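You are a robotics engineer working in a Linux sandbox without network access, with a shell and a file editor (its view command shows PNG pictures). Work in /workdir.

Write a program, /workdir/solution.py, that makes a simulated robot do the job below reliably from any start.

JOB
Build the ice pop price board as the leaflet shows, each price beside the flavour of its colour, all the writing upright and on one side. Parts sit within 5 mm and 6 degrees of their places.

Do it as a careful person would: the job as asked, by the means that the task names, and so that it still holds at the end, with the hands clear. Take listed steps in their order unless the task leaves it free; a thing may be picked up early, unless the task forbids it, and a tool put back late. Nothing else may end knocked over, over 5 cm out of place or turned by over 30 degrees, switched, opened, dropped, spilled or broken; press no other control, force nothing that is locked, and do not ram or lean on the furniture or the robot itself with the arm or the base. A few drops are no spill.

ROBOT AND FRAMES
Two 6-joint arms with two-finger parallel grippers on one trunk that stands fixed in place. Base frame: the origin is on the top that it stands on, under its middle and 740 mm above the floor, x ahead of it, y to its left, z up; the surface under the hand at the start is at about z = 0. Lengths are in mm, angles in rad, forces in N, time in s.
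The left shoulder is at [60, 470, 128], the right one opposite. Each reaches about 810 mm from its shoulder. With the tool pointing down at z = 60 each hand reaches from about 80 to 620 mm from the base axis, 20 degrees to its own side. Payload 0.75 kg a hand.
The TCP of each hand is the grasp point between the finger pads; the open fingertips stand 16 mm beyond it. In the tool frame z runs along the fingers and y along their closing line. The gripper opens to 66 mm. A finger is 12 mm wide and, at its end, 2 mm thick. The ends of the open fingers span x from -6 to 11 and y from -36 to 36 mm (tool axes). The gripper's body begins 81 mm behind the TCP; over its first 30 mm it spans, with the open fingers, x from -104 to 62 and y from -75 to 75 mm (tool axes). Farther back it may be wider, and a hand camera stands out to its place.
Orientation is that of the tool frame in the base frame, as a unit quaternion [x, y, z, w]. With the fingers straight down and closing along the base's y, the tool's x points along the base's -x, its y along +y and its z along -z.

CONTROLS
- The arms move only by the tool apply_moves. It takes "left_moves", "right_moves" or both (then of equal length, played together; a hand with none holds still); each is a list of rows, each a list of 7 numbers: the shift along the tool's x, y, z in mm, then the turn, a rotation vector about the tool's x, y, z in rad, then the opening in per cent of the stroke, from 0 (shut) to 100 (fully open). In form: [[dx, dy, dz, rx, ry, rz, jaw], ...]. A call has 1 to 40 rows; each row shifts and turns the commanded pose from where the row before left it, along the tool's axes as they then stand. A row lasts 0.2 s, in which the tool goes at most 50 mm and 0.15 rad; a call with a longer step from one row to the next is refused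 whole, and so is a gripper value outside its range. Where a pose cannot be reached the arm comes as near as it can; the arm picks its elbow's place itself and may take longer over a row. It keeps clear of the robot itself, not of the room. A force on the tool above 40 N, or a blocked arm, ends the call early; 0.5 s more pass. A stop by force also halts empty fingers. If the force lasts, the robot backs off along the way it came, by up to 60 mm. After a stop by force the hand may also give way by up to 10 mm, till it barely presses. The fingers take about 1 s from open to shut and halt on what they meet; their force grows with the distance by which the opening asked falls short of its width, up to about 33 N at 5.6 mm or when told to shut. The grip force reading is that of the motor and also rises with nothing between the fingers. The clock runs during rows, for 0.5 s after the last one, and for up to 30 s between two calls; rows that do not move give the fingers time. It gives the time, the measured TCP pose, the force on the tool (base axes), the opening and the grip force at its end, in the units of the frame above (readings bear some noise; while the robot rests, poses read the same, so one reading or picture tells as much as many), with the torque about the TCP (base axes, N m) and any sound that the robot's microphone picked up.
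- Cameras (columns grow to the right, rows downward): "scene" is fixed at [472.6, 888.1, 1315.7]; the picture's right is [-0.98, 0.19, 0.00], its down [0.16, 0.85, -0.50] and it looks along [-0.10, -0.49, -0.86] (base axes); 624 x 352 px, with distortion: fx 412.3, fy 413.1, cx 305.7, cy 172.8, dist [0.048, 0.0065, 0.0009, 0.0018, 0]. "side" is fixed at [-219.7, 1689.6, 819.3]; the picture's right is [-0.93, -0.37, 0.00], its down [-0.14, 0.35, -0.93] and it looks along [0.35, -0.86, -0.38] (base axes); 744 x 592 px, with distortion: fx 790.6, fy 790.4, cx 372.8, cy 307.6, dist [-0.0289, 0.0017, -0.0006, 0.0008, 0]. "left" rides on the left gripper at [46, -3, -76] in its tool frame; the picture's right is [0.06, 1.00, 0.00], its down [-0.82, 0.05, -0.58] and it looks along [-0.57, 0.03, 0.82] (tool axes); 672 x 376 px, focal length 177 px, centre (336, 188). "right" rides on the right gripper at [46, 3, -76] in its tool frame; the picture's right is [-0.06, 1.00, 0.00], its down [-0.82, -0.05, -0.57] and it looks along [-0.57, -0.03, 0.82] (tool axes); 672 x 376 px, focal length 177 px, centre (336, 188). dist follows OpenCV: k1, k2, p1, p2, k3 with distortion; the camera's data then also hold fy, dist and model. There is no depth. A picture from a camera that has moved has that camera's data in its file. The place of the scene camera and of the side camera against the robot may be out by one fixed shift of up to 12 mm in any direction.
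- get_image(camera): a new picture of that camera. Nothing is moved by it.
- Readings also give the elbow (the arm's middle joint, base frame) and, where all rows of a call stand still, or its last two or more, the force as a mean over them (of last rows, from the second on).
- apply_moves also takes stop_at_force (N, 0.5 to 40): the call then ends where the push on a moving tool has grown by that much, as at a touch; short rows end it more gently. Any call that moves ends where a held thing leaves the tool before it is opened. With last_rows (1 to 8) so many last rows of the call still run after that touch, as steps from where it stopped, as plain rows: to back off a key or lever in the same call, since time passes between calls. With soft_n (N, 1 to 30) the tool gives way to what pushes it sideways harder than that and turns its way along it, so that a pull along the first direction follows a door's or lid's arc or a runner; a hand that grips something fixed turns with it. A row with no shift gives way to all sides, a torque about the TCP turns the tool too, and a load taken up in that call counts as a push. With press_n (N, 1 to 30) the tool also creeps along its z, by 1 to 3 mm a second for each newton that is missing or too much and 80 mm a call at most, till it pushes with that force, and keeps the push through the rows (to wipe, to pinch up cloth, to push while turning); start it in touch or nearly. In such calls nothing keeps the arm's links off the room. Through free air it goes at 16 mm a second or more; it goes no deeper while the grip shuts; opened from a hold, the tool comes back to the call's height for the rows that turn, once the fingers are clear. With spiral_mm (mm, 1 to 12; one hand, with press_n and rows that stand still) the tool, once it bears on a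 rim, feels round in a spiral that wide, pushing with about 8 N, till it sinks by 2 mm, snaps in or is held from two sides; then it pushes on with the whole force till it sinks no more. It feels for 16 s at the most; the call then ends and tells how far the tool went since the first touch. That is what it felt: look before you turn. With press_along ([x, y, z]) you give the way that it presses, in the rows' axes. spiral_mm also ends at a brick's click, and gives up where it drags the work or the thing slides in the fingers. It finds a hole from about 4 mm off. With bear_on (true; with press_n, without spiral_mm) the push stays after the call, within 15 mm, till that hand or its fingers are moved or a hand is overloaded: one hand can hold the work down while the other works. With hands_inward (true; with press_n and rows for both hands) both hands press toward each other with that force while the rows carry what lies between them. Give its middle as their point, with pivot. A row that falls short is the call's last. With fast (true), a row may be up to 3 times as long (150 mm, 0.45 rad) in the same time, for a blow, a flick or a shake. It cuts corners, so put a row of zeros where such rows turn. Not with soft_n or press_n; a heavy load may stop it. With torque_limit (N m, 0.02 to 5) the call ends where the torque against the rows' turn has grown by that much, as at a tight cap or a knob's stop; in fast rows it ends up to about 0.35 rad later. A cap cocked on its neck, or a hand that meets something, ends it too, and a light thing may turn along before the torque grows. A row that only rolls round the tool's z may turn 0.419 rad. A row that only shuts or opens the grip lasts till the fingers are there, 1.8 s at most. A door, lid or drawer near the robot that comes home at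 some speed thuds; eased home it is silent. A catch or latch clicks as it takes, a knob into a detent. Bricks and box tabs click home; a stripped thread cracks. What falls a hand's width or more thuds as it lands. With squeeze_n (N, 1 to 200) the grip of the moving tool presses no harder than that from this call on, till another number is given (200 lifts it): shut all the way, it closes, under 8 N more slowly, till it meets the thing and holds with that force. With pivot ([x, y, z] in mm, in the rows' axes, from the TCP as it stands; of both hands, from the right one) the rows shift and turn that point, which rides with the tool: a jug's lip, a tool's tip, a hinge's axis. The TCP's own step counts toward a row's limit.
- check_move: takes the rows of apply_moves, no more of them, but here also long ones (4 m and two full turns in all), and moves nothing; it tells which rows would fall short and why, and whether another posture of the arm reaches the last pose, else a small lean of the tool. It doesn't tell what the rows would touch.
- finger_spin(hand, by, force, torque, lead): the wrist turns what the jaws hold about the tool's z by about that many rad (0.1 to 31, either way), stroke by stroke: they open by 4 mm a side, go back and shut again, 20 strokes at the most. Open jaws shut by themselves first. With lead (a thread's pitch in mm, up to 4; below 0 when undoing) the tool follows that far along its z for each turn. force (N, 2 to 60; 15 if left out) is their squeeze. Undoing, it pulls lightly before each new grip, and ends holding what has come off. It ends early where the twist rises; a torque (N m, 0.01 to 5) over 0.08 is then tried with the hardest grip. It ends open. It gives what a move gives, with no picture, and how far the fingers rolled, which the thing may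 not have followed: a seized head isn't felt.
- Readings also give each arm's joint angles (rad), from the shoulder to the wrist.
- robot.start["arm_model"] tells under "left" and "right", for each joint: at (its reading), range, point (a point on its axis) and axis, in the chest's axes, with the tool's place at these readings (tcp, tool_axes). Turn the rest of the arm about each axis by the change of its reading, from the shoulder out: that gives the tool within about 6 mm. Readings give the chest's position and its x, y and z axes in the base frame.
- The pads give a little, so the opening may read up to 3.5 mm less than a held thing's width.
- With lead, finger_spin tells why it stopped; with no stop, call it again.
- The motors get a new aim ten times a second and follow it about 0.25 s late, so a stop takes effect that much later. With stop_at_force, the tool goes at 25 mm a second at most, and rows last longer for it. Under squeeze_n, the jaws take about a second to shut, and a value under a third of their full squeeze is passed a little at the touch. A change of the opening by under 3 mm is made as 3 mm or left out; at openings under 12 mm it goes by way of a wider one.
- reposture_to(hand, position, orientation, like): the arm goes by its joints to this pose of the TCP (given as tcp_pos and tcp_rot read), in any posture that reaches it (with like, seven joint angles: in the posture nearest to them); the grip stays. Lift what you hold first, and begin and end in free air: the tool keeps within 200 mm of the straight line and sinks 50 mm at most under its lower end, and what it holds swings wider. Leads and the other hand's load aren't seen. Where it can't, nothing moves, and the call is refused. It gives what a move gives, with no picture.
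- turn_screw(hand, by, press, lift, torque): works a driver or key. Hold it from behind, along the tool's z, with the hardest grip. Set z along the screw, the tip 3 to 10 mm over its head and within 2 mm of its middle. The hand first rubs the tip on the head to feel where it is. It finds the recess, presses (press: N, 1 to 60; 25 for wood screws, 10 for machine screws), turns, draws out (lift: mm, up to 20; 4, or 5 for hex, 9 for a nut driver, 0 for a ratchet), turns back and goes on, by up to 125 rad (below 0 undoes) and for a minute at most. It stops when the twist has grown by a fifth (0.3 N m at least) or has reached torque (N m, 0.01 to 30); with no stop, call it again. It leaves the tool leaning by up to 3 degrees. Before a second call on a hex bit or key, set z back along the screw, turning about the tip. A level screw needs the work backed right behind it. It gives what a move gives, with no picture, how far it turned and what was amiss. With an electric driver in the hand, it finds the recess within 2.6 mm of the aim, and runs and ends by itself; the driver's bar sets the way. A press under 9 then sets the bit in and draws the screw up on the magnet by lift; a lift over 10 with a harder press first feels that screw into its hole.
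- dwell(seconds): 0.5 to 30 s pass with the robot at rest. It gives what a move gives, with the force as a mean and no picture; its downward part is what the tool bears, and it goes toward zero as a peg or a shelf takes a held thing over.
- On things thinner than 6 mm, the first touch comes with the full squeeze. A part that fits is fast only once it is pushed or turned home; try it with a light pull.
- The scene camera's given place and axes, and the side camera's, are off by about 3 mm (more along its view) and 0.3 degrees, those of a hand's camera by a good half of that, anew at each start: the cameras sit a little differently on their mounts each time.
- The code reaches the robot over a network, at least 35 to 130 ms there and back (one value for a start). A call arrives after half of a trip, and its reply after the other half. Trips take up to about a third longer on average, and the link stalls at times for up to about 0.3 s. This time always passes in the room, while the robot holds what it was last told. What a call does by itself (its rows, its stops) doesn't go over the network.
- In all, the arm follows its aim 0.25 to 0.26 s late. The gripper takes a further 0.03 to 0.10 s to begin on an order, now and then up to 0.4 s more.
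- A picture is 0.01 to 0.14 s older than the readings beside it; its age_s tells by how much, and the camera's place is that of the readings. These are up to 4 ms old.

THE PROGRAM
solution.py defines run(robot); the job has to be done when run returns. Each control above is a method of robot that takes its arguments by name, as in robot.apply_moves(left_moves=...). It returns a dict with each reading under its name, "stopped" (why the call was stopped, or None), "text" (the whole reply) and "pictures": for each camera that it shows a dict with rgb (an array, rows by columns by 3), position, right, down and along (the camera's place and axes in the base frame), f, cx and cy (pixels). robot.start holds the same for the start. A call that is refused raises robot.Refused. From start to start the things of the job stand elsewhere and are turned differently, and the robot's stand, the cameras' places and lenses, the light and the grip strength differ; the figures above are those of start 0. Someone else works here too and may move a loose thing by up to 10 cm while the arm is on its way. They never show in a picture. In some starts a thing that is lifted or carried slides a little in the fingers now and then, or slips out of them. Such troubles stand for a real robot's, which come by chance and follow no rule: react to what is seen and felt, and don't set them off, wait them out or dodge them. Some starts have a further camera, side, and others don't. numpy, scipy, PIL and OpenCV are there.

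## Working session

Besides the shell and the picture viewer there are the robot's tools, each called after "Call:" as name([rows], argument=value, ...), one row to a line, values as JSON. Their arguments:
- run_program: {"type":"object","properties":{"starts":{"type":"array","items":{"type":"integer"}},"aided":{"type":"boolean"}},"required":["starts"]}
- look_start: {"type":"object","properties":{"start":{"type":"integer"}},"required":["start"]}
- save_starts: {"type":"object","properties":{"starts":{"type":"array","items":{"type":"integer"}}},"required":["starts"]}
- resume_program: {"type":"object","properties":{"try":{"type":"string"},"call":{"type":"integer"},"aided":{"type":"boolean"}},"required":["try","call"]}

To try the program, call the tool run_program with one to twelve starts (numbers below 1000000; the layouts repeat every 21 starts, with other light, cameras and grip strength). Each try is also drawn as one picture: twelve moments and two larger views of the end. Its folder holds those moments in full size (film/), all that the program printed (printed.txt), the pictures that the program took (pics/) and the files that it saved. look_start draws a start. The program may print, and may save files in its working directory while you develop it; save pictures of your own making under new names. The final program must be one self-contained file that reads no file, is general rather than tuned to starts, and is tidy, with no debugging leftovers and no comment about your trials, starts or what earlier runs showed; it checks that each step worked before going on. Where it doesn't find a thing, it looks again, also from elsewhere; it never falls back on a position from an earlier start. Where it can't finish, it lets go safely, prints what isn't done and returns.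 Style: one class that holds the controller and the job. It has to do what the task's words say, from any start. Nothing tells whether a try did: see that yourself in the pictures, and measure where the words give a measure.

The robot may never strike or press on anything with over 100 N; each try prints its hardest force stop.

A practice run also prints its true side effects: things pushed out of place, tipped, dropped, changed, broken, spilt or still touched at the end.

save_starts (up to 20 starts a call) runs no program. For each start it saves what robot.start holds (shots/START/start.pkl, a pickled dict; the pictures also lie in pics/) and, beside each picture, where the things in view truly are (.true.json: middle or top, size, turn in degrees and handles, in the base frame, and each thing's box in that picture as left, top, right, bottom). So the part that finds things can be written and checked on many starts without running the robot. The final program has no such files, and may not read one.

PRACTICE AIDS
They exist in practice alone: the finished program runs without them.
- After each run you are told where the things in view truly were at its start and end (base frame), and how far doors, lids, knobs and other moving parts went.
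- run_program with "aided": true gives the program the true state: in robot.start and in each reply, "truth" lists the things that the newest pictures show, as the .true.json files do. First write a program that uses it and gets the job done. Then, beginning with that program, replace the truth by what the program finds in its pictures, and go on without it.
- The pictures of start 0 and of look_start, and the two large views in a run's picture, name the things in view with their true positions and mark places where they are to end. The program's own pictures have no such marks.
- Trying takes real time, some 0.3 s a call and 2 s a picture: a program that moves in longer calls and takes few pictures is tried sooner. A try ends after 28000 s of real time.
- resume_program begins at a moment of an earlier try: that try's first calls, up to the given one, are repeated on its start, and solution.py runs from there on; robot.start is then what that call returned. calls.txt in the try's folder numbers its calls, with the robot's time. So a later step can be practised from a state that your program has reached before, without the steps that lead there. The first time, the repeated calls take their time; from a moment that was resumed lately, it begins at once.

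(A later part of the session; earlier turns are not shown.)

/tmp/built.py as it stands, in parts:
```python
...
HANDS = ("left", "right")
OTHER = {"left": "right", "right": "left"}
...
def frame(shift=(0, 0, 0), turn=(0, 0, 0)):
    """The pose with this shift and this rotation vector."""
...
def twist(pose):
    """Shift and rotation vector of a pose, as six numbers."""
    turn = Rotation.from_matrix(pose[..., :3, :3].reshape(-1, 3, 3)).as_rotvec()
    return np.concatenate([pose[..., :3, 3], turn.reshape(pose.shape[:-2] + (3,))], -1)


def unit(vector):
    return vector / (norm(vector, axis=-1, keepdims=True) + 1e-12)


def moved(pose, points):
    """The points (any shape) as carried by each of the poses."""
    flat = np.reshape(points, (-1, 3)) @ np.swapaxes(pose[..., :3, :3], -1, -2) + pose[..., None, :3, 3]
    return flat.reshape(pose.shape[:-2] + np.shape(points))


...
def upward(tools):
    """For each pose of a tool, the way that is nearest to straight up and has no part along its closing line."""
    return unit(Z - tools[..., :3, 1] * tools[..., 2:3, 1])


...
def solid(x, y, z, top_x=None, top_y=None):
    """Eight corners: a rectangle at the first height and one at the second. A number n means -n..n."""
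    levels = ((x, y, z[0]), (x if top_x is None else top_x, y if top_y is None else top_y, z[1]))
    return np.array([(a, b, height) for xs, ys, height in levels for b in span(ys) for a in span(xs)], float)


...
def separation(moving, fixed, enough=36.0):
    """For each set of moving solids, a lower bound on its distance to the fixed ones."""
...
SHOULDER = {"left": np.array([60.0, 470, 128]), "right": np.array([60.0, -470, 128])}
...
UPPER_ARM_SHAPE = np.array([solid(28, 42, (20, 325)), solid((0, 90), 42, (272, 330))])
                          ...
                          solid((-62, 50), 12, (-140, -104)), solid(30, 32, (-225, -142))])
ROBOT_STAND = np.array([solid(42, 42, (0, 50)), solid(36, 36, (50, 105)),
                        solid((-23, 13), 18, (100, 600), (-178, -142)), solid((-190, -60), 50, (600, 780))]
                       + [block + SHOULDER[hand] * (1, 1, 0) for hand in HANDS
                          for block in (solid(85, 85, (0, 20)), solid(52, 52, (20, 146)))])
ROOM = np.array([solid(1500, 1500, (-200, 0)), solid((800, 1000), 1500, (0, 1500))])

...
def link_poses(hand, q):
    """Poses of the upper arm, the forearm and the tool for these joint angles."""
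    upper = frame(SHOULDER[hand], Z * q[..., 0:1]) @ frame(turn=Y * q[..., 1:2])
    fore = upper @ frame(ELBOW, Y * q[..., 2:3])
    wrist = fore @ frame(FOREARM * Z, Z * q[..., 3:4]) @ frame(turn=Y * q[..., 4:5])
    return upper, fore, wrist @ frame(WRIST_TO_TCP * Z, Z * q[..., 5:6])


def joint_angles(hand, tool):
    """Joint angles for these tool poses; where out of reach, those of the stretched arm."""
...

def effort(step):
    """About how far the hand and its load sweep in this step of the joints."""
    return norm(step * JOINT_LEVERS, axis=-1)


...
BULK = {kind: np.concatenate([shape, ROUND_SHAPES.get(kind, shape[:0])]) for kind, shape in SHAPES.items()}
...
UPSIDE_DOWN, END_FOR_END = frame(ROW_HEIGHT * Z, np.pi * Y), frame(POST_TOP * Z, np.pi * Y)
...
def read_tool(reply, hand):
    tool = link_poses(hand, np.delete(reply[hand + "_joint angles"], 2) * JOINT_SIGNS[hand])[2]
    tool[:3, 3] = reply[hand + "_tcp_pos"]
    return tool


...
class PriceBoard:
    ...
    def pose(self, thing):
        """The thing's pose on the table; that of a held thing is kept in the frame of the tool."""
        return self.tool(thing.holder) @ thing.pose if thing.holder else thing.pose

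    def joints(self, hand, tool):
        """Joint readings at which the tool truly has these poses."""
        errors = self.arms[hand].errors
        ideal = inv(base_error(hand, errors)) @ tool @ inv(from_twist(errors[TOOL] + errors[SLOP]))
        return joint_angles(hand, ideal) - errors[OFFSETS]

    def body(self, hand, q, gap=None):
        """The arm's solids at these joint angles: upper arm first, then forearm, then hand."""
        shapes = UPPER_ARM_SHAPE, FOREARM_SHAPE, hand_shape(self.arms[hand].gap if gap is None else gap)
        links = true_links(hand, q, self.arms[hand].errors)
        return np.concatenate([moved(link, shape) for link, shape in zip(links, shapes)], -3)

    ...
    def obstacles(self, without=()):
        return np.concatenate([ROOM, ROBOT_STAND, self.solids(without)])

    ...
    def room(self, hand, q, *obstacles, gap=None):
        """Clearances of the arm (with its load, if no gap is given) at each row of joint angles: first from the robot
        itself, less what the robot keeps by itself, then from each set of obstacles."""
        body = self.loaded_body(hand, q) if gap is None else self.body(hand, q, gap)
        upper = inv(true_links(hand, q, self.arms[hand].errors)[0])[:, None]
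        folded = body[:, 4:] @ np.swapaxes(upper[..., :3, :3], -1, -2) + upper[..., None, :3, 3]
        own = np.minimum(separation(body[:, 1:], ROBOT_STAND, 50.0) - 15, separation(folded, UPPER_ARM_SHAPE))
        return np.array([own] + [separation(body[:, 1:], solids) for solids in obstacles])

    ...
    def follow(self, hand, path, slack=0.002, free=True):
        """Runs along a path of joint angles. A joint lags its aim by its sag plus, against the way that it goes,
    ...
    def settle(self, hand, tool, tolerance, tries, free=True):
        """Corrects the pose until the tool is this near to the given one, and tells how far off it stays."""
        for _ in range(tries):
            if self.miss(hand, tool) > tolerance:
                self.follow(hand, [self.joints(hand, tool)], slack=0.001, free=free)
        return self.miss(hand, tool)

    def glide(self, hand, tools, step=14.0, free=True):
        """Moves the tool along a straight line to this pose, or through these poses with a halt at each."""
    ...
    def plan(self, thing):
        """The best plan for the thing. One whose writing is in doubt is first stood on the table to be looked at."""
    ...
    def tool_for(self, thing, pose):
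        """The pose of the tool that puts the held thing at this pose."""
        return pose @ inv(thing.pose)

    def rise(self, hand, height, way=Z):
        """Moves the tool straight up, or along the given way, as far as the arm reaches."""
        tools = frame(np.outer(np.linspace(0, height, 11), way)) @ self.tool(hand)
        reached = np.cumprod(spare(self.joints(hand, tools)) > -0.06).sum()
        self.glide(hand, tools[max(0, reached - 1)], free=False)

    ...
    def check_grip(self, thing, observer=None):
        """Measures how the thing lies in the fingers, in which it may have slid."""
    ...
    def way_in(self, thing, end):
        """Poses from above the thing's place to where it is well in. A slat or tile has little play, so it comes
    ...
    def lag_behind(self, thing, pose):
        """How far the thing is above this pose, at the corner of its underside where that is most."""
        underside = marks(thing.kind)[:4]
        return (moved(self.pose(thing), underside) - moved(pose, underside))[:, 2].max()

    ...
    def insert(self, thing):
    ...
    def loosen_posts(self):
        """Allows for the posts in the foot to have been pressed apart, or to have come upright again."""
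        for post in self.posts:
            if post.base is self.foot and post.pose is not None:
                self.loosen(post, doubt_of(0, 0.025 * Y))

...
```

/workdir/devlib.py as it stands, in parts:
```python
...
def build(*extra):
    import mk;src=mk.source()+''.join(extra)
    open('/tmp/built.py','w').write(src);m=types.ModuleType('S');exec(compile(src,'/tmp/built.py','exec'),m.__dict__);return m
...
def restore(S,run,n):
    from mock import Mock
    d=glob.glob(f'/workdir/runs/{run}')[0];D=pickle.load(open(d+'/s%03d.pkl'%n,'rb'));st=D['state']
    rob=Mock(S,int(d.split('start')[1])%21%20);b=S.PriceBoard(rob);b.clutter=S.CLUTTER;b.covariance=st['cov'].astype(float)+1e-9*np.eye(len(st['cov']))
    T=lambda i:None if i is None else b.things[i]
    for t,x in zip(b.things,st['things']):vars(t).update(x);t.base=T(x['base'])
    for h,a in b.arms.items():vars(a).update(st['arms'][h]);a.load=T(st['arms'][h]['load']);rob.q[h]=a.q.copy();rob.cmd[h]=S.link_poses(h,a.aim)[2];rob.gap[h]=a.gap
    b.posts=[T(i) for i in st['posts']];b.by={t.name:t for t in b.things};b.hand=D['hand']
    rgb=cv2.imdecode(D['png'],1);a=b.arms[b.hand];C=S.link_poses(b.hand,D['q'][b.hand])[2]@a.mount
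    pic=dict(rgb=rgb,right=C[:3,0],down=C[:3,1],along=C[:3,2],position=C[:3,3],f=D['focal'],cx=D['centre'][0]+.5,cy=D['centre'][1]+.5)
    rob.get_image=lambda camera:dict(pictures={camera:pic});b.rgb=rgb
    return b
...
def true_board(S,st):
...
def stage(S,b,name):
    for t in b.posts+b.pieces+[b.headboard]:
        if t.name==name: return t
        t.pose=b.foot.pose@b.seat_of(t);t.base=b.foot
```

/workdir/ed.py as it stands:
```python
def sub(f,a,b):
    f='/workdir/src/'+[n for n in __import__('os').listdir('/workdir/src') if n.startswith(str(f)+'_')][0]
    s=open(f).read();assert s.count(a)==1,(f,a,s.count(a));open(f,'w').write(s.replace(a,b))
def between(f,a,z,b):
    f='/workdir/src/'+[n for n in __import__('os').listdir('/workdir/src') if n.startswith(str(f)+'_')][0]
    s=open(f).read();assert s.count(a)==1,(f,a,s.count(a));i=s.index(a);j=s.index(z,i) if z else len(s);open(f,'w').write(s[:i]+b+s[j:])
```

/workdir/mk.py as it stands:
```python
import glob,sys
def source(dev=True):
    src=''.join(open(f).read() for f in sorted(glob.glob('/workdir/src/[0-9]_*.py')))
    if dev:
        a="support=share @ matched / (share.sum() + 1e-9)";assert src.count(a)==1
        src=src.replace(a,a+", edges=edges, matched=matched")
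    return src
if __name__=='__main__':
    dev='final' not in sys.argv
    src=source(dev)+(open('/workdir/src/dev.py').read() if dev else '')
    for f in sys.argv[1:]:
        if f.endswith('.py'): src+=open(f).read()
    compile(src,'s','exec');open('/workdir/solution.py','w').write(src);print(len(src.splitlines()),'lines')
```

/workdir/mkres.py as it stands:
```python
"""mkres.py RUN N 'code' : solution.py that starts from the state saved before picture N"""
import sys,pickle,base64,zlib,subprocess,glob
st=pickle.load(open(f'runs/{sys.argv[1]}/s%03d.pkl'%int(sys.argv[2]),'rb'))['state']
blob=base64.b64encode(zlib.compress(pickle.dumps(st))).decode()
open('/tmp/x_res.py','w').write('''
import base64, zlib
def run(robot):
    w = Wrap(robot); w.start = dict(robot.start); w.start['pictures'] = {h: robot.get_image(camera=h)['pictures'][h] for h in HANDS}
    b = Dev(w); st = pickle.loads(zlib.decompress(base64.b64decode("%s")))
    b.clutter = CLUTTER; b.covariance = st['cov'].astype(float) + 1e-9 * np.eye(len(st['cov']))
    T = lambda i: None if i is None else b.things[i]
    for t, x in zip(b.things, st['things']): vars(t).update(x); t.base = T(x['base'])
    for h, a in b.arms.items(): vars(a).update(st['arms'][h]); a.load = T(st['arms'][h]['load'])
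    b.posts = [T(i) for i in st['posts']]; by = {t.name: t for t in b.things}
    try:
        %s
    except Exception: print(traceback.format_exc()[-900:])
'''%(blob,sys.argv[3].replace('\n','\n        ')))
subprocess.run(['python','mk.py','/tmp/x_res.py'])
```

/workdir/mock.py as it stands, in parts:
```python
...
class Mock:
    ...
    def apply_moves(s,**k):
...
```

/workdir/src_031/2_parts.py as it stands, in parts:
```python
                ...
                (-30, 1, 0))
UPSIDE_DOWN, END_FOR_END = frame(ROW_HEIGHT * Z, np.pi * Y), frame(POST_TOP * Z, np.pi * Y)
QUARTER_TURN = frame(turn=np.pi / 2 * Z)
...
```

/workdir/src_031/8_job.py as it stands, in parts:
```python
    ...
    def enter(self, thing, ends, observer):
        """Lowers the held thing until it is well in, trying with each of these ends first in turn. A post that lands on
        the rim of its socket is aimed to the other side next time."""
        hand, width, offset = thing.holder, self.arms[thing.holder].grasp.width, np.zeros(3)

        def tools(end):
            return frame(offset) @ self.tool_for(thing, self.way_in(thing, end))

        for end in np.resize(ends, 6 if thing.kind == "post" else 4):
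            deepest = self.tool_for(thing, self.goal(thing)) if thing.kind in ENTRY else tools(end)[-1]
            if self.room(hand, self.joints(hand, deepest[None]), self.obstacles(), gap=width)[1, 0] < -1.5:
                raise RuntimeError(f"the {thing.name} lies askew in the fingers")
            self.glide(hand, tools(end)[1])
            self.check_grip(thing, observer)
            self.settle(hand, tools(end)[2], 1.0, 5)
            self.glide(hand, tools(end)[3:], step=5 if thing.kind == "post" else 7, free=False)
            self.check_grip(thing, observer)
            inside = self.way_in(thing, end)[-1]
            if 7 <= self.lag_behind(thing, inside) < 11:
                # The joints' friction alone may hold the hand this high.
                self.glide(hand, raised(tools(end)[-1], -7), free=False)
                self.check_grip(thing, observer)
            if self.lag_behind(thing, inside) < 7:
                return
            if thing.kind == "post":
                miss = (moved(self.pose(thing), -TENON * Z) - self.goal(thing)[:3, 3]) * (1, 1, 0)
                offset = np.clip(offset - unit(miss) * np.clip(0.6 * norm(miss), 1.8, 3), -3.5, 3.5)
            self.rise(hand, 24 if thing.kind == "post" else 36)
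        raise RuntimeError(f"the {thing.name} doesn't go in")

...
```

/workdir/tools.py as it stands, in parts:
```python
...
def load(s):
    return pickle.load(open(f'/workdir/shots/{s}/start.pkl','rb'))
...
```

```bash
cd /workdir && export OMP_NUM_THREADS=1 OPENBLAS_NUM_THREADS=1 && python - <<'E'
import sys;sys.path.insert(0,'/workdir')
from ed import *
sub(1,'''ROBOT_STAND = np.array([solid(42, 42, (0, 50)), solid(36, 36, (50, 105)),
                        solid((-23, 13), 18, (100, 600), (-178, -142)), solid((-190, -60), 50, (600, 780))]
                       + [block + SHOULDER[hand] * (1, 1, 0) for hand in HANDS
                          for block in (solid(85, 85, (0, 20)), solid(52, 52, (20, 146)))])
''','''TRUNK = np.array([solid(42, 42, (0, 50)), solid(36, 36, (50, 105)), solid((-23, 13), 18, (100, 600), (-178, -142)),
                  solid((-190, -60), 50, (600, 780))])
ARM_BASE = np.array([solid(85, 85, (0, 20)), solid(52, 52, (20, 146))])
ROBOT_STAND = np.concatenate([TRUNK] + [ARM_BASE + SHOULDER[hand] * (1, 1, 0) for hand in HANDS])
# The robot keeps these balls on a hand (x, y either way, z, radius; the first two go with the fingers) off a level disc
# in the arm's base.
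GUARD_BALLS = np.array([(3, 0, 2, 60), (0, 6, -49, 76), (-1, 56, -89, 74), (-103, 13, -115, 59), (65, 7, -83, 46)])
GUARD_RADIUS, GUARD_LEVEL = 68.0, 60.0
''')
sub(1,'''def effort(step):''','''def base_room(hand, q, gap):
    """About how much nearer to the arm's base the robot would let the hand come."""
    centres = GUARD_BALLS[:, :3] + np.outer((1, 1, 0, 0, 0), gap / 2 * Y)
    centres = moved(link_poses(hand, q)[2], np.array([centres, centres * (1, -1, 1)]))
    outside = np.maximum(norm(centres[..., :2] - SHOULDER[hand][:2], axis=-1) - GUARD_RADIUS, 0)
    return (np.hypot(outside, centres[..., 2] - GUARD_LEVEL) - GUARD_BALLS[:, 3]).min((-2, -1))


def effort(step):''')
sub(4,'''        own = np.minimum(separation(body[:, 1:], ROBOT_STAND, 50.0) - 15, separation(folded, UPPER_ARM_SHAPE))
''','''        own = np.min([separation(body[:, 1:], TRUNK, 50.0) - 15, separation(folded, UPPER_ARM_SHAPE),
                      2 * base_room(hand, q, self.arms[hand].gap if gap is None else gap) + 8], 0)
''')
E
cat > g1.py <<'E'
from devlib import *
S=build()
for st,name in((98,'pink tile'),(101,'white tile'),(101,'brown tile'),(103,'pink tile')):
  b=true_board(S,st%21);t=stage(S,b,name);print(st,name,t.pose[:2,3])
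  for attempt in range(5):
    c,h,g,d=b.plan(t)
    if h is None:print('none');b.failures.append(None);continue
    tool=t.pose@g.taking
    q=b.joints(h,S.frame(np.multiply.outer((0,15,35,60),S.upward(tool)))@tool)
    print('%.1f'%c,h,d and d.func.__name__,'lean',g.lean,'open',g.opening,'at',g.tool[:3,3].round(),'z',tool[:3,2].round(2),'own',b.room(h,q,gap=g.opening)[0].round(),'e',S.base_room(h,q,g.opening).round())
    b.failures.append((h,tool))
E
python g1.py
```

```text
98 pink tile [ 179. -374.]
12.7 right None lean -16.0 open 42.0 at [ 0.  0. 29.] z [ 0.03 -0.55 -0.83] own [15. 27. 35. 35.] e [ 3.  9. 14. 27.]
13.6 right None lean -16.0 open 42.0 at [ 0.  0. 29.] z [-0.06 -0.42 -0.9 ] own [13. 28. 35. 35.] e [ 3. 10. 14. 26.]
18.2 right set_down lean 0.0 open 34.0 at [-19.   0.  29.] z [ 0.42 -0.76 -0.5 ] own [30. 31. 34. 35.] e [11. 11. 13. 17.]
18.7 right set_down lean -16.0 open 42.0 at [-19.   0.  29.] z [-0.32  0.02 -0.95] own [12. 30. 35. 35.] e [ 2. 11. 18. 30.]
20.2 right set_down lean -16.0 open 42.0 at [-19.   0.  29.] z [-0.32  0.02 -0.95] own [12. 30. 35. 35.] e [ 2. 11. 20. 32.]
101 white tile [ 100. -322.]
8.9 right None lean 16.0 open 42.0 at [-11.   0.  29.] z [ 0.02 -0.27 -0.96] own [19. 35. 35. 35.] e [ 5. 14. 18. 30.]
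9.2 right None lean 16.0 open 42.0 at [ 0.  0. 29.] z [-0.15 -0.28 -0.95] own [16. 32. 35. 35.] e [ 4. 12. 16. 27.]
10.9 right set_down lean 0.0 open 34.0 at [-19.   0.  29.] z [-0.5  -0.03 -0.87] own [29. 35. 35. 35.] e [10. 14. 16. 21.]
12.9 right set_down lean 0.0 open 34.0 at [-19.   0.  29.] z [-0.5  -0.03 -0.87] own [29. 35. 35. 35.] e [10. 14. 18. 22.]
15.5 right None lean 16.0 open 42.0 at [-11.   0.  29.] z [ 0.36 -0.23 -0.9 ] own [ 4. 21. 35. 35.] e [-2.  7. 21. 33.]
101 brown tile [ 179. -364.]
2.8 right None lean 0.0 open 34.0 at [ 0.  0. 29.] z [-0.17 -0.03 -0.98] own [35. 35. 35. 35.] e [14. 18. 20. 25.]
4.6 right None lean 0.0 open 34.0 at [ 0.  0. 29.] z [-0. -0. -1.] own [21. 26. 35. 35.] e [ 7. 11. 20. 30.]
10.5 right None lean 0.0 open 34.0 at [-11.   0.  29.] z [ 0.17  0.03 -0.98] own [21. 34. 35. 35.] e [ 6. 13. 22. 34.]
11.8 right None lean 0.0 open 34.0 at [ 0.  0. 29.] z [-0.17 -0.03 -0.98] own [35. 35. 35. 35.] e [14. 18. 25. 29.]
13.1 right set_down lean 0.0 open 34.0 at [ 0.  0. 29.] z [-0.63 -0.11 -0.77] own [35. 35. 35. 35.] e [26. 21. 20. 25.]
103 pink tile [  39. -308.]
8.7 right None lean 0.0 open 34.0 at [ 0.  0. 29.] z [-0.32 -0.11 -0.94] own [10. 23. 35. 35.] e [ 1.  7. 16. 23.]
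12.2 right set_down lean 0.0 open 34.0 at [-19.   0.  29.] z [-0.32 -0.11 -0.94] own [27. 35. 35. 35.] e [10. 14. 23. 28.]
15.2 right None lean 16.0 open 42.0 at [11.  0. 29.] z [-0.4  -0.39 -0.83] own [29. 35. 35. 35.] e [11. 18. 23. 34.]
17.9 right set_down lean 16.0 open 42.0 at [-11.   0.  29.] z [ 0.25 -0.2  -0.95] own [29. 35. 35. 35.] e [11. 19. 27. 38.]
18.1 right set_down lean 16.0 open 42.0 at [-19.   0.  29.] z [ 0.41 -0.13 -0.9 ] own [27. 35. 35. 35.] e [ 9. 18. 31. 43.]
```

```bash
cd /workdir && export OMP_NUM_THREADS=1 OPENBLAS_NUM_THREADS=1 && cat > g7.py <<'E'
import sys,time
from devlib import *
S=build();seed=int(sys.argv[1]);rng=np.random.default_rng(seed);out=[];t0=time.time()
while time.time()-t0<480:
    st=rng.integers(20);slat=rng.random()<.25;name='white slat' if slat else 'white tile';hand='left' if slat else 'right'
    try:b=true_board(S,st)
    except Exception as e:continue
    t=stage(S,b,name)
    if t.pose is None or b.headboard.pose is None:continue
    a,r=rng.uniform(-1,2.0)*(-1 if slat else 1),rng.uniform(135,175);yaw=rng.uniform(-np.pi,np.pi)
    t.pose=S.frame(S.SHOULDER[hand]*(1,1,0)+(r*np.cos(a),r*np.sin(a),0),yaw*S.Z)
    if S.separation(S.moved(t.pose,S.BULK[t.kind])[None],b.obstacles([t])[1:])[0]<5:continue
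    tries=[];txt=''
    for attempt in range(3):
        c,h,g,d=b.plan(t)
        if h is None:txt+=' | none';b.failures.append(None);continue
        tool=t.pose@g.taking;P=S.frame(np.multiply.outer((60,35,15,0),S.upward(tool)))@tool;e=S.base_room(h,b.joints(h,P),g.opening).min()
        txt+=' | %.0f %s lean %.0f e %.0f'%(c,d.func.__name__[:4] if d else '',g.lean,e);tries.append((h,P,float(g.opening),e));b.failures.append((h,tool))
    out.append((name,r,tries));print(st,name,'r %.0f a %.1f rel %.0f'%(r,a,np.degrees(yaw-a)%180),txt,flush=True)
pickle.dump(out,open('/tmp/near%d.pkl'%seed,'wb'))
E
python g7.py 1 > /tmp/n1.txt & python g7.py 2 > /tmp/n2.txt; wait; cat /tmp/n1.txt /tmp/n2.txt | wc -l; cat /tmp/n1.txt /tmp/n2.txt | sort -k5 -n | awk 'NR%6==0 || /none/' | head -90
```

```text
87
14 white tile r 137 a -0.6 rel 97  | none | 23 set_ lean -16 e -2 | 23 set_ lean 0 e -3
5 white tile r 138 a -0.2 rel 1  | 4  lean 0 e 8 | 11 set_ lean 0 e 18 | 12  lean 16 e 11
19 white tile r 140 a 1.1 rel 73  | 15 set_ lean 0 e 0 | 17 set_ lean 0 e 0 | 21 set_ lean -16 e -1
5 white tile r 144 a -0.2 rel 59  | 8  lean 0 e -3 | 10 set_ lean 0 e 11 | 13  lean 16 e -1
4 white tile r 145 a 1.8 rel 126  | 9 set_ lean 0 e 10 | 9  lean 0 e -1 | 15 set_ lean 0 e 14
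2 white slat r 148 a 0.1 rel 104  | 9 set_ lean 0 e 11 | 9 set_ lean 0 e 11 | 12  lean -16 e 6
4 white tile r 152 a -0.5 rel 92  | 11  lean 16 e -1 | 14  lean 16 e -2 | 17 set_ lean 16 e 5
0 white tile r 155 a -0.5 rel 83  | 12  lean -16 e 1 | 12  lean -16 e 1 | 13 set_ lean 0 e 5
12 white tile r 157 a -0.4 rel 128  | 8 set_ lean 0 e 12 | 8 set_ lean 0 e 12 | 12 set_ lean 0 e 14
19 white tile r 160 a -0.1 rel 108  | 10 set_ lean 0 e 12 | 10 set_ lean 0 e 12 | 12  lean -16 e 4
4 white tile r 164 a 1.9 rel 87  | 6  lean -16 e 10 | 9  lean -16 e 9 | 14 set_ lean 0 e 2
7 white slat r 169 a -1.6 rel 45  | 7 set_ lean 0 e 18 | 8 set_ lean 0 e 18 | 10  lean -16 e 9
7 white tile r 171 a 1.1 rel 25  | 5  lean 0 e 33 | 9 set_ lean 0 e 28 | 11 set_ lean 0 e 16
17 white tile r 174 a 2.0 rel 63  | 1  lean 0 e 15 | 1  lean 0 e 14 | 8  lean 0 e 17
```

```bash
cd /workdir && python - <<'E'
import pickle,base64,zlib
D=[x for s in(1,2) for x in pickle.load(open('/tmp/near%d.pkl'%s,'rb'))]
L=sorted([(o,i,k,h,P.tolist(),float(e),float(r)) for i,(n,r,tr) in enumerate(D) for k,(h,P,o,e) in enumerate(tr)])
open('/tmp/x_probe3.py','w').write('''
import pickle,base64,zlib
def run(robot):
    out=[];now=None
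    for o,i,k,hand,P,e,r in pickle.loads(zlib.decompress(base64.b64decode("%s"))):
        if o!=now: now=o;robot.apply_moves(left_moves=[[0]*6+[o/.66]]*6,right_moves=[[0]*6+[o/.66]]*6)
        here=read_tool(robot.start,hand);P=np.array(P);up=frame(60*unit((P[0,:3,3]-SHOULDER[hand])*(1,1,0))+40*Z)@P[0]
        P=np.array([here]+list(link_poses(hand,np.linspace(joint_angles(hand,here),joint_angles(hand,up),10))[2][1:])+list(P))
        rows=[s+[o/.66] for s in twist(inv(P[:-1])@P[1:]).tolist()]
        out.append((i,k,e,r,robot.check_move(**{hand+'_moves':rows})['text']))
    pickle.dump(out,open('probe.pkl','wb'))
'''%base64.b64encode(zlib.compress(pickle.dumps(L))).decode())
E
python mk.py final /tmp/x_probe3.py
```

```text
2117 lines
```

Call:
resume_program(try="033_start98", call=2)

```text
start 98: the program ran to its end; ended at 41 s after 263 calls; force stops 0; side effects: none; picture: runs/036_start98/film.png
truly, at the start (base frame, mm): price board foot middle [301.0, -64.0, 20.0], turned 100.0 degrees; grooved post middle [490.0, -13.0, 110.0], turned -101.0 degrees; grooved post middle [477.0, -82.0, 110.0], turned -101.0 degrees; grooved post middle [465.0, -151.0, 110.0], turned -101.0 degrees; coconut slat middle [141.0, 269.0, 16.0], turned -61.0 degrees; white price tile middle [130.0, -193.0, 16.0], turned -117.0 degrees; strawberry slat middle [432.0, 172.0, 16.0], turned 90.0 degrees; pink price tile middle [179.0, -374.0, 16.0], turned -61.0 degrees; mango slat middle [238.0, 237.0, 16.0], turned -90.0 degrees; yellow price tile middle [270.0, -516.0, 16.0], turned 174.0 degrees; chocolate slat middle [433.0, 382.0, 16.0], turned -41.0 degrees; brown price tile middle [281.0, -325.0, 16.0], turned 44.0 degrees; lime slat middle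 [95.0, 44.0, 16.0], turned 105.0 degrees; green price tile middle [290.0, -423.0, 16.0], turned -1.0 degrees; headboard middle [552.0, -319.0, 39.0], turned -15.0 degrees; post block middle [477.0, -82.0, 19.0], turned -101.0 degrees
truly, at the end (base frame, mm): price board foot middle [301.0, -64.0, 20.0], turned 100.0 degrees; grooved post middle [490.0, -13.0, 110.0], turned -101.0 degrees; grooved post middle [477.0, -82.0, 110.0], turned -101.0 degrees; grooved post middle [465.0, -151.0, 110.0], turned -101.0 degrees; coconut slat middle [141.0, 269.0, 16.0], turned -61.0 degrees; white price tile middle [130.0, -193.0, 16.0], turned -117.0 degrees; strawberry slat middle [432.0, 172.0, 16.0], turned 90.0 degrees; pink price tile middle [179.0, -374.0, 16.0], turned -61.0 degrees; mango slat middle [238.0, 237.0, 16.0], turned -90.0 degrees; yellow price tile middle [270.0, -516.0, 16.0], turned 174.0 degrees; chocolate slat middle [433.0, 382.0, 16.0], turned -41.0 degrees; brown price tile middle [281.0, -325.0, 16.0], turned 44.0 degrees; lime slat middle [95.0, 44.0, 16.0], turned 105.0 degrees; green price tile middle [290.0, -423.0, 16.0], turned -1.0 degrees; headboard middle [552.0, -319.0, 39.0], turned -15.0 degrees; post block middle [477.0, -82.0, 19.0], turned -101.0 degrees
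```

```bash
cd /workdir && python mk.py final && python - <<'E'
import pickle,re,numpy as np
D=sorted(pickle.load(open('runs/036_start98/probe.pkl','rb')))
e=np.array([d[2] for d in D]);ok=np.array(['every row' in d[4] for d in D]);k=np.array([d[1] for d in D])
for lo,hi in((-9,0),(0,3),(3,6),(6,10),(10,15),(15,99)):m=(e>=lo)&(e<hi);print(lo,hi,m.sum(),ok[m].mean().round(2))
print([ok[k==j].mean().round(2) for j in range(3)])
for d in D:
    if 'every' not in d[4]:print(d[0],d[1],'e %.0f r %.0f'%d[2:4],re.sub("right hand would fall short: |the arm would meet the robot's|no clear posture.*",'',d[4]))
E
```

```text
2106 lines
-9 0 33 0.73
0 3 32 0.88
3 6 28 0.93
6 10 27 0.96
10 15 73 1.0
15 99 67 0.99
[np.float64(0.93), np.float64(0.94), np.float64(0.93)]
2 0 e -1 r 148 row 12, 13 (row 12:  body; short by 9.0 mm and 0.0 rad; 
2 1 e -0 r 148 row 13 (row 13:  body; short by 13.0 mm and 0.0 rad; 
7 0 e 5 r 137 row 13 (row 13:  body; short by 6.0 mm and 0.0 rad; 
13 2 e -1 r 144 row 13 (row 13:  body; short by 4.0 mm and 0.0 rad; 
14 0 e -2 r 141 row 13 (row 13:  body; short by 12.0 mm and 0.0 rad; 
14 2 e -1 r 141 row 12, 13 (row 12:  body; short by 14.0 mm and 0.0 rad; 
18 2 e 0 r 135 left hand would fall short: row 13 (row 13:  body; short by 13.0 mm and 0.0 rad; 
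22 2 e 8 r 138 left hand would fall short: row 13 (row 13:  body; short by 7.0 mm and 0.0 rad; 
32 0 e -2 r 147 row 12, 13 (row 12:  body; short by 11.0 mm and 0.0 rad; 
32 1 e 1 r 147 row 13 (row 13:  body; short by 8.0 mm and 0.0 rad; 
43 0 e -2 r 137 row 13 (row 13:  body; short by 17.0 mm and 0.0 rad; 
45 2 e -1 r 137 row 12, 13 (row 12:  body; short by 14.0 mm and 0.0 rad; 
58 0 e 5 r 155 row 13 (row 13:  body; short by 6.0 mm and 0.0 rad; 
58 1 e 3 r 155 row 13 (row 13:  body; short by 6.0 mm and 0.0 rad; 
61 2 e 16 r 139 left hand would fall short: row 6, 7, 8, 9, 10, 11, 12, 13 (row 6:  body; short by 6.0 mm and 0.035 rad; another posture of the arm reaches the last pose)
71 1 e -1 r 145 row 13 (row 13:  body; short by 11.0 mm and 0.0 rad; 
80 1 e 1 r 145 row 13 (row 13:  body; short by 18.0 mm and 0.0 rad; 
```

```bash
cd /workdir && for d in runs/028_* runs/030_* runs/031_*; do echo -n "$(basename $d): "; grep 'DIP headboard' $d/log.txt | awk '{printf "%s ",$NF}'; grep -c 'TROUBLE the headboard' $d/log.txt; done; grep -A200 'INSERT headboard' runs/031_start108/log.txt | cut -c1-170 | grep -v ' pic ' | head -70
```

```text
028_start69: 028_start70: 028_start71: 028_start72: 028_start76: 028_start78: 028_start82: 028_start87: 030_start73: 1.1 0
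030_start74: 14.9 14.8 14.4 1.0 0
030_start75: -0.4 0
030_start77: 14.8 -0.0 0
030_start79: 0.1 0
030_start80: 0.7 0
030_start81: -0.1 1
030_start84: 14.9 13.4 0.7 0
031_start108: 13.7 13.7 14.7 14.7 13.4 13.4 14.5 14.5 0.9 0.9 1
031_start85: 1.8 1.8 0
031_start86: -0.6 -0.6 0
031_start88: 0.7 0.7 0
031_start89: 1.2 1.2 0
031_start90: 2.3 2.3 0
031_start92: 0.9 0.9 0
031_start95: 0.4 0.4 0
 1007 c551  INSERT headboard
 1019 c556   grip 0.3 0.0 -0.2 | -0.0 -0.4 -0.1 gap 7.6 to goal -2.4 1.5 0.0 | -0.0 0.7 -0.6 h 40.3
 1020 c557     mv r 2 z 273 miss 0.2 -0.9 -2.5 | 0.4 F 4 6 1
 1020 c559   grip 0.2 0.0 -0.2 | 0.0 -0.3 -0.1 gap 7.6 to goal -0.6 -0.5 0.0 | 0.3 0.3 -0.0 h 20.9
 1022 c560     mv r 1 z 272 miss -0.6 -1.7 1.0 | 0.4 F 3 4 0
 1023 c561     mv r 1 z 271 miss 0.6 -1.1 -0.2 | 0.1 F 4 4 1
 1024 c562     mv r 1 z 271 miss 0.5 -0.4 -0.5 | 0.1 F 4 5 1
 1025 c563     mv r 3 z 267 miss 0.1 1.1 13.4 | 1.7 F 3 4 7
 1025 c565   grip 0.4 0.0 -0.2 | -0.1 -1.8 -0.2 gap 7.6 to goal -0.1 0.2 0.0 | -0.7 0.1 0.3 h 14.3
 1025 c565   DIP headboard 13.7
 1025 c565   DIP headboard 13.7
 1027 c566     mv r 3 z 306 miss -1.1 0.5 3.4 | 0.4 F -3 -4 -5
 1028 c567     mv r 3 z 275 miss -0.1 0.9 0.2 | 0.2 F 4 5 1
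 1028 c569   grip 0.4 0.0 -0.1 | -0.1 -1.9 -0.2 gap 7.6 to goal -0.6 0.9 0.0 | -0.0 0.3 -0.0 h 23.4
 1030 c570     mv r 1 z 272 miss 0.7 0.3 1.1 | 0.1 F 3 5 1
 1031 c571     mv r 1 z 271 miss 0.0 -0.5 -0.4 | 0.1 F 3 5 0
 1032 c572     mv r 3 z 259 miss -0.5 0.0 6.2 | 0.8 F 3 5 3
 1032 c574   grip 1.2 -0.0 0.1 | -0.1 -5.4 -0.2 gap 7.6 to goal -3.0 -0.2 0.0 | -0.3 3.0 -0.1 h 7.9
 1032 c574   DIP headboard 14.7
 1032 c574   DIP headboard 14.7
 1034 c575     mv r 3 z 298 miss -1.9 0.6 2.1 | 0.2 F -2 -5 -5
 1035 c576     mv r 2 z 274 miss -0.7 -0.9 -0.4 | 0.3 F 3 4 0
 1035 c578   grip 1.4 0.0 -0.1 | -0.0 -5.2 -0.2 gap 7.6 to goal -0.8 -1.0 0.0 | 0.1 0.1 -0.3 h 22.6
 1037 c579     mv r 1 z 271 miss 0.1 0.2 0.3 | 0.1 F 4 4 1
 1038 c580     mv r 3 z 259 miss -0.1 0.0 5.9 | 0.9 F 3 4 2
 1038 c582   grip 0.4 -0.0 0.8 | 0.1 -8.4 -0.1 gap 7.6 to goal -4.1 0.0 0.0 | -0.3 2.6 0.1 h 7.4
 1038 c582   DIP headboard 13.4
 1038 c582   DIP headboard 13.4
 1040 c583     mv r 3 z 297 miss -0.7 0.9 2.2 | 0.6 F -3 -4 -4
 1041 c584     mv r 2 z 276 miss -1.2 -0.6 1.7 | 0.3 F 3 4 1
 1041 c586   grip 0.6 -0.0 0.5 | 0.2 -8.3 -0.1 gap 7.6 to goal -0.4 -1.3 0.0 | -0.1 -0.2 0.2 h 24.0
 1042 c587     mv r 1 z 268 miss -0.1 -0.5 -2.7 | 0.3 F 3 3 0
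 1043 c588     mv r 1 z 270 miss -0.4 0.3 -1.0 | 0.5 F -3 -3 -4
 1044 c589     mv r 1 z 273 miss -0.0 -0.6 2.0 | 0.3 F -3 -4 -4
 1045 c590     mv r 1 z 271 miss -0.3 -0.6 0.9 | 0.2 F -0 0 -0
 1046 c591     mv r 1 z 271 miss -0.2 0.4 0.4 | 0.3 F 1 2 -1
 1048 c592     mv r 3 z 258 miss 1.4 0.1 5.8 | 0.7 F 2 4 3
 1048 c594   grip 0.9 0.0 1.2 | 0.2 -11.8 -0.3 gap 7.6 to goal -1.4 0.2 0.0 | -0.1 2.9 -0.0 h 7.9
 1048 c594   DIP headboard 14.5
 1048 c594   DIP headboard 14.5
 1050 c595     mv r 3 z 296 miss -0.8 0.2 1.2 | 0.3 F -2 -3 -5
 1050 c595   TROUBLE the headboard doesn't go in
 1050 c595  WITHDRAW
 1050 c595  SEAT headboard -6.5 306.4 -162.7 | -98.7 -112.7 -31.7
 1050 c595  plan 6.7 right None cpu 0
 1050 c595  INSERT headboard
 1051 c596     mv r 2 z 289 miss 0.3 0.9 -0.4 | 0.4 F 3 6 1
 1054 c597     mv l 9 z 279 miss -0.4 0.4 -0.7 | 0.3 F -1 5 -3
 1054 c599   grip 2.3 0.0 0.6 | 0.3 -11.8 -0.3 gap 7.6 to goal 3.6 0.7 0.0 | 0.2 0.2 0.1 h 39.2
 1055 c600     mv r 2 z 274 miss -0.2 0.2 0.3 | 0.1 F 4 5 0
 1055 c602   grip 1.9 0.1 0.5 | 0.4 -11.9 -0.3 gap 7.6 to goal -0.7 -0.1 0.0 | 0.2 0.3 0.1 h 23.2
 1057 c603     mv r 1 z 271 miss 0.2 0.5 1.1 | 0.3 F 1 3 -0
 1058 c604     mv r 1 z 271 miss 0.4 0.0 1.3 | 0.3 F -4 -4 -3
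 1059 c605     mv r 1 z 268 miss 0.8 -0.5 -1.7 | 0.1 F 2 2 1
 1060 c606     mv r 1 z 268 miss -0.6 -0.6 -2.1 | 0.5 F 0 2 -3
 1060 c607     mv r 1 z 268 miss -0.4 -0.7 -1.8 | 0.3 F -1 -0 -3
 1062 c608     mv r 3 z 253 miss 0.5 0.1 1.3 | 0.3 F 2 2 0
 1062 c610   grip 2.0 0.1 0.2 | 0.3 -11.9 -0.3 gap 7.6 to goal 0.8 0.1 0.0 | -0.0 0.0 0.1 h 1.9
 1062 c610   DIP headboard 0.9
 1062 c610   DIP headboard 0.9
 1064 c611     mv r 2 z 251 miss 2.0 0.4 5.8 | 1.0 F 3 2 5
 1064 c611   LET_GO headboard  
 1066 c613      mv r 5 z 315 miss -1.2 -0.0 5.2 | 0.7 F -2 -4 -3
 1069 c614    mv l 9 z 324 miss 0.6 -1.8 0.1 | 0.2 F 1 -5 3
 1069 c615  SEAT headboard -0.4 -0.1 0.6 | -0.1 -0.0 0.2
 1069 c615 INSPECT
 1082 c619  SEAT post 1 -0.5 0.9 -0.0 | -0.0 -0.2 0.1
 1082 c619  SEAT post 2 0.1 -0.2 0.3 | 0.2 -0.2 0.1
 1082 c619  SEAT post 3 0.7 -0.6 0.5 | 0.2 -0.1 0.2
 1082 c619  SEAT green slat -1.4 0.1 -0.7 | -0.7 0.1 -0.4grep: runs/028_start69/log.txt: No such file or directory
grep: runs/028_start69/log.txt: No such file or directory
grep: runs/028_start70/log.txt: No such file or directory
grep: runs/028_start70/log.txt: No such file or directory
grep: runs/028_start71/log.txt: No such file or directory
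grep: runs/028_start71/log.txt: No such file or directory
grep: runs/028_start72/log.txt: No such file or directory
grep: runs/028_start72/log.txt: No such file or directory
grep: runs/028_start76/log.txt: No such file or directory
grep: runs/028_start76/log.txt: No such file or directory
grep: runs/028_start78/log.txt: No such file or directory
grep: runs/028_start78/log.txt: No such file or directory
grep: runs/028_start82/log.txt: No such file or directory
grep: runs/028_start82/log.txt: No such file or directory
grep: runs/028_start87/log.txt: No such file or directory
grep: runs/028_start87/log.txt: No such file or directory
```

```bash
cd /workdir && grep -B6 -A6 'INSERT headboard' runs/031_start108/log.txt | cut -c1-140 | head -16; sed -n 552,562p runs/031_start108/calls.txt;  grep -B6 -A6 'INSERT headboard' runs/030_start74/log.txt | cut -c1-140 | head -16
```

```text
  994 c544  plan 0.7 right None cpu 1
  994 c544  PICK right headboard 0.0 0.0 50.0 | 0.0 156.0 0.0 lean 0 open 24
 1000 c547   pic 172 right ok 1 bad
 1002 c548     mv r 3 z 84 miss -0.1 0.6 -0.2 | 0.7 F 1 1 2
 1003 c549     mv r 3 z 51 miss -0.6 -2.2 0.5 | 0.2 F 2 0 1
 1007 c551     mv r 8 z 143 miss -1.6 -0.8 -6.3 | 0.8 F -0 0 -4
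 1007 c551  INSERT headboard
 1019 c555   pic 173 left ok 10 bad p2:0.54/19/1 HELD 0.91/70 d -0.1 -0.8 0.6 | -0.1 0.6 -0.5
 1019 c556   pic 174 right ok 3 bad HELD 0.97/43 d -0.4 0.4 0.5 | 0.2 -0.1 0.3
 1019 c556   grip 0.3 0.0 -0.2 | -0.0 -0.4 -0.1 gap 7.6 to goal -2.4 1.5 0.0 | -0.0 0.7 -0.6 h 40.3
 1020 c557     mv r 2 z 273 miss 0.2 -0.9 -2.5 | 0.4 F 4 6 1
 1020 c558   pic 175 left ok 10 bad p1:0.47/12/1 HELD 0.90/77 d 0.1 -0.0 0.2 | 0.0 -0.0 -0.2
 1020 c559   pic 176 right ok 3 bad HELD 0.91/43 d -0.1 0.1 -0.0 | 0.0 -0.0 0.1
--
 1048 c594   DIP headboard 14.5
 1050 c595     mv r 3 z 296 miss -0.8 0.2 1.2 | 0.3 F -2 -3 -5
552 1010.7 s apply_moves
553 1014.6 s apply_moves
554 1018.7 s apply_moves
555 1018.7 s get_image
556 1019.0 s get_image
557 1020.3 s apply_moves
558 1020.4 s get_image
559 1020.6 s get_image
560 1021.7 s apply_moves
561 1022.7 s apply_moves
562 1023.7 s apply_moves
 1044 c535   pic 177 right ok 3 bad
 1046 c536     mv r 1 z 79 miss -1.0 -0.6 -5.6 | 0.7 F 3 2 -1
 1047 c537     mv r 1 z 84 miss -0.9 0.4 -0.5 | 0.4 F 1 1 -3
 1048 c538     mv r 3 z 55 miss 1.9 1.9 5.2 | 0.4 F 1 1 2
 1049 c539     mv r 1 z 55 miss 1.7 1.9 5.1 | 0.6 F -1 0 0
 1053 c541     mv r 8 z 155 miss -1.0 -2.0 -0.5 | 0.4 F -6 -4 -4
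 1053 c541  INSERT headboard
 1061 c543     mv l 6 z 265 miss -0.3 4.5 -3.1 | 0.8 F 1 -4 0
 1061 c544   pic 178 left ok 9 bad HELD 0.94/48 d -3.9 0.1 0.8 | -0.4 0.0 0.3
 1061 c545   pic 179 right ok 2 bad HELD 0.98/29 d 0.2 0.1 -0.2 | 0.1 -0.1 -0.2
 1061 c545   grip -6.8 -0.0 -2.2 | -0.2 -0.1 0.1 gap 7.4 to goal -6.1 5.4 0.0 | 0.6 -0.1 -0.6 h 47.9
 1063 c546     mv r 2 z 285 miss -1.0 2.1 5.4 | 1.3 F -0 3 1
 1063 c547   pic 180 left ok 9 bad HELD 0.78/50 d -1.2 -0.0 0.1 | -0.0 -0.1 0.0
```

```bash
cd /workdir && cat > /tmp/stir.txt <<'E'
t = b.headboard; hand = t.holder; obs = OTHER[hand]; rng = np.random.default_rng(0)
b.check_grip(t, obs)
for trial in range(14):
    off = np.r_[rng.normal(size=2) * 1.3 * (trial > 2), 0]
    tools = lambda: frame(off) @ b.tool_for(t, b.way_in(t, 1))
    b.glide(hand, tools()[1]); b.check_grip(t, obs); b.settle(hand, tools()[2], 1.0, 5)
    b.glide(hand, tools()[3:], step=7, free=False); b.check_grip(t, obs); inside = b.way_in(t, 1)[-1]
    lags = [b.lag_behind(t, inside)]; off = off * 0
    for radius in (3, 6):
        if lags[-1] > 7:
            a = np.arange(9) * np.pi / 3
            circle = np.vstack([np.c_[np.cos(a), np.sin(a), 0 * a] * radius, np.zeros(3)])
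            b.follow(hand, b.joints(hand, frame(circle) @ tools()[-1]), free=False); b.check_grip(t, obs); lags.append(b.lag_behind(t, inside))
    print(trial, f1(lags), 'tilt %.1f' % np.degrees(twist(inv(b.arms[hand].grasp.tool) @ inv(t.pose))[4]), f1(w.last[hand + '_contact_force'], 0))
    b.rise(hand, 36); b.loosen_posts()
E
python mkres.py 031_start108 173 "$(cat /tmp/stir.txt)"
```

```text
2223 lines
```

Call:
resume_program(try="031_start108", call=554)

```text
start 108: the program ran to its end; ended at 1125 s after 138 calls; force stops 0; side effects: pb head is still touched; picture: runs/037_start108/film.png
truly, at the start (base frame, mm): price board foot middle [337.0, -34.0, 20.0], turned 82.0 degrees; grooved post middle [489.0, -36.0, 110.0], turned -91.0 degrees; grooved post middle [488.0, -106.0, 110.0], turned -91.0 degrees; grooved post middle [486.0, -176.0, 110.0], turned -91.0 degrees; coconut slat middle [327.0, 267.0, 16.0], turned -69.0 degrees; white price tile middle [101.0, -248.0, 16.0], turned 5.0 degrees; strawberry slat middle [483.0, 141.0, 16.0], turned -95.0 degrees; pink price tile middle [190.0, -52.0, 16.0], turned 61.0 degrees; mango slat middle [161.0, 62.0, 16.0], turned 39.0 degrees; yellow price tile middle [67.0, -82.0, 16.0], turned -30.0 degrees; chocolate slat middle [410.0, 277.0, 16.0], turned -95.0 degrees; brown price tile middle [236.0, -338.0, 16.0], turned -116.0 degrees; lime slat middle [145.0, 261.0, 16.0], turned -135.0 degrees; green price tile middle [423.0, -276.0, 16.0], turned 63.0 degrees; headboard middle [632.0, -315.0, 39.0], turned 156.0 degrees; post block middle [488.0, -106.0, 19.0], turned -91.0 degrees
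truly, at the end (base frame, mm): price board foot middle [337.0, -34.0, 20.0], turned 82.0 degrees; grooved post middle [355.0, 96.0, 113.0], turned -98.0 degrees; grooved post middle [343.0, 11.0, 113.0], turned -98.0 degrees; grooved post middle [319.0, -164.0, 113.0], turned -97.0 degrees; coconut slat middle [331.0, -77.0, 184.0], turned 83.0 degrees; white price tile middle [349.0, 53.0, 184.0], turned 82.0 degrees; strawberry slat middle [331.0, -77.0, 152.0], turned 82.0 degrees; pink price tile middle [349.0, 53.0, 152.0], turned 82.0 degrees; mango slat middle [331.0, -77.0, 120.0], turned 82.0 degrees; yellow price tile middle [349.0, 53.0, 120.0], turned 82.0 degrees; chocolate slat middle [331.0, -77.0, 88.0], turned 82.0 degrees; brown price tile middle [349.0, 53.0, 88.0], turned 82.0 degrees; lime slat middle [331.0, -77.0, 56.0], turned 82.0 degrees; green price tile middle [349.0, 53.0, 56.0], turned 82.0 degrees; headboard middle [337.0, -36.0, 279.0], turned 82.0 degrees; post block middle [488.0, -106.0, 19.0], turned -91.0 degrees
0 13.9 13.9 0.9 tilt -3.1 2 5 0
1 1.6 tilt -3.0 3 5 0
2 0.9 tilt -2.9 3 3 -0
3 2.2 tilt -3.1 3 5 1
4 2.0 tilt -3.2 4 4 1
5 -0.3 tilt -3.1 4 5 1
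6 13.8 2.0 tilt -0.7 3 5 1
7 0.6 tilt -0.6 5 5 0
8 1.4 tilt -0.6 3 5 1
9 1.8 tilt -0.4 3 5 1
10 1.8 tilt -0.6 4 4 0
11 0.3 tilt -0.5 4 4 1
12 2.0 tilt -0.7 2 4 0
13 0.6 tilt -0.7 3 4 2
```

```bash
cd /workdir && python - <<'E'
import sys;sys.path.insert(0,'/workdir')
from ed import *
sub(2,'''UPSIDE_DOWN, END_FOR_END''','''# The shifts by which the headboard is rubbed round on a pin that has missed its hole.
SPIRAL = moved(frame(turn=np.outer(np.arange(19) * np.pi / 3, Z)), X) * np.r_[np.linspace(3, 7, 18), 0][:, None]
UPSIDE_DOWN, END_FOR_END''')
sub(8,'''            if 7 <= self.lag_behind(thing, inside) < 11:''','''            if thing is self.headboard and self.lag_behind(thing, inside) >= 11:
                self.follow(hand, self.joints(hand, frame(SPIRAL) @ tools(end)[-1]), free=False)
                self.check_grip(thing, observer)
            if 7 <= self.lag_behind(thing, inside) < 11:''')
E
python mk.py; cat sm.py | head -30
```

```text
2201 lines
# summary of runs
import sys,glob,re
for d in sorted(glob.glob('runs/'+sys.argv[1]+'_*'),key=lambda d:int(d.split('start')[1])):
    L=open(d+'/log.txt').read().splitlines();out=[];last=None
    for l in L:
        m=re.search(r'(TROUBLE|SEEK|FOUND|HAND_OVER|PUT_ASIDE|END) ?(.*)',l)
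        if m:
            t=l.split()[0]+' '+m[1][0]+':'+m[2][:60 if m[1]=='TROUBLE' else 22]
            if t!=last: out.append(t)
            last=t
        elif '!!' in l and 'thud' not in l: out.append(l.strip()[3:120])
    print(d[5:],*out,sep=' | ')
```

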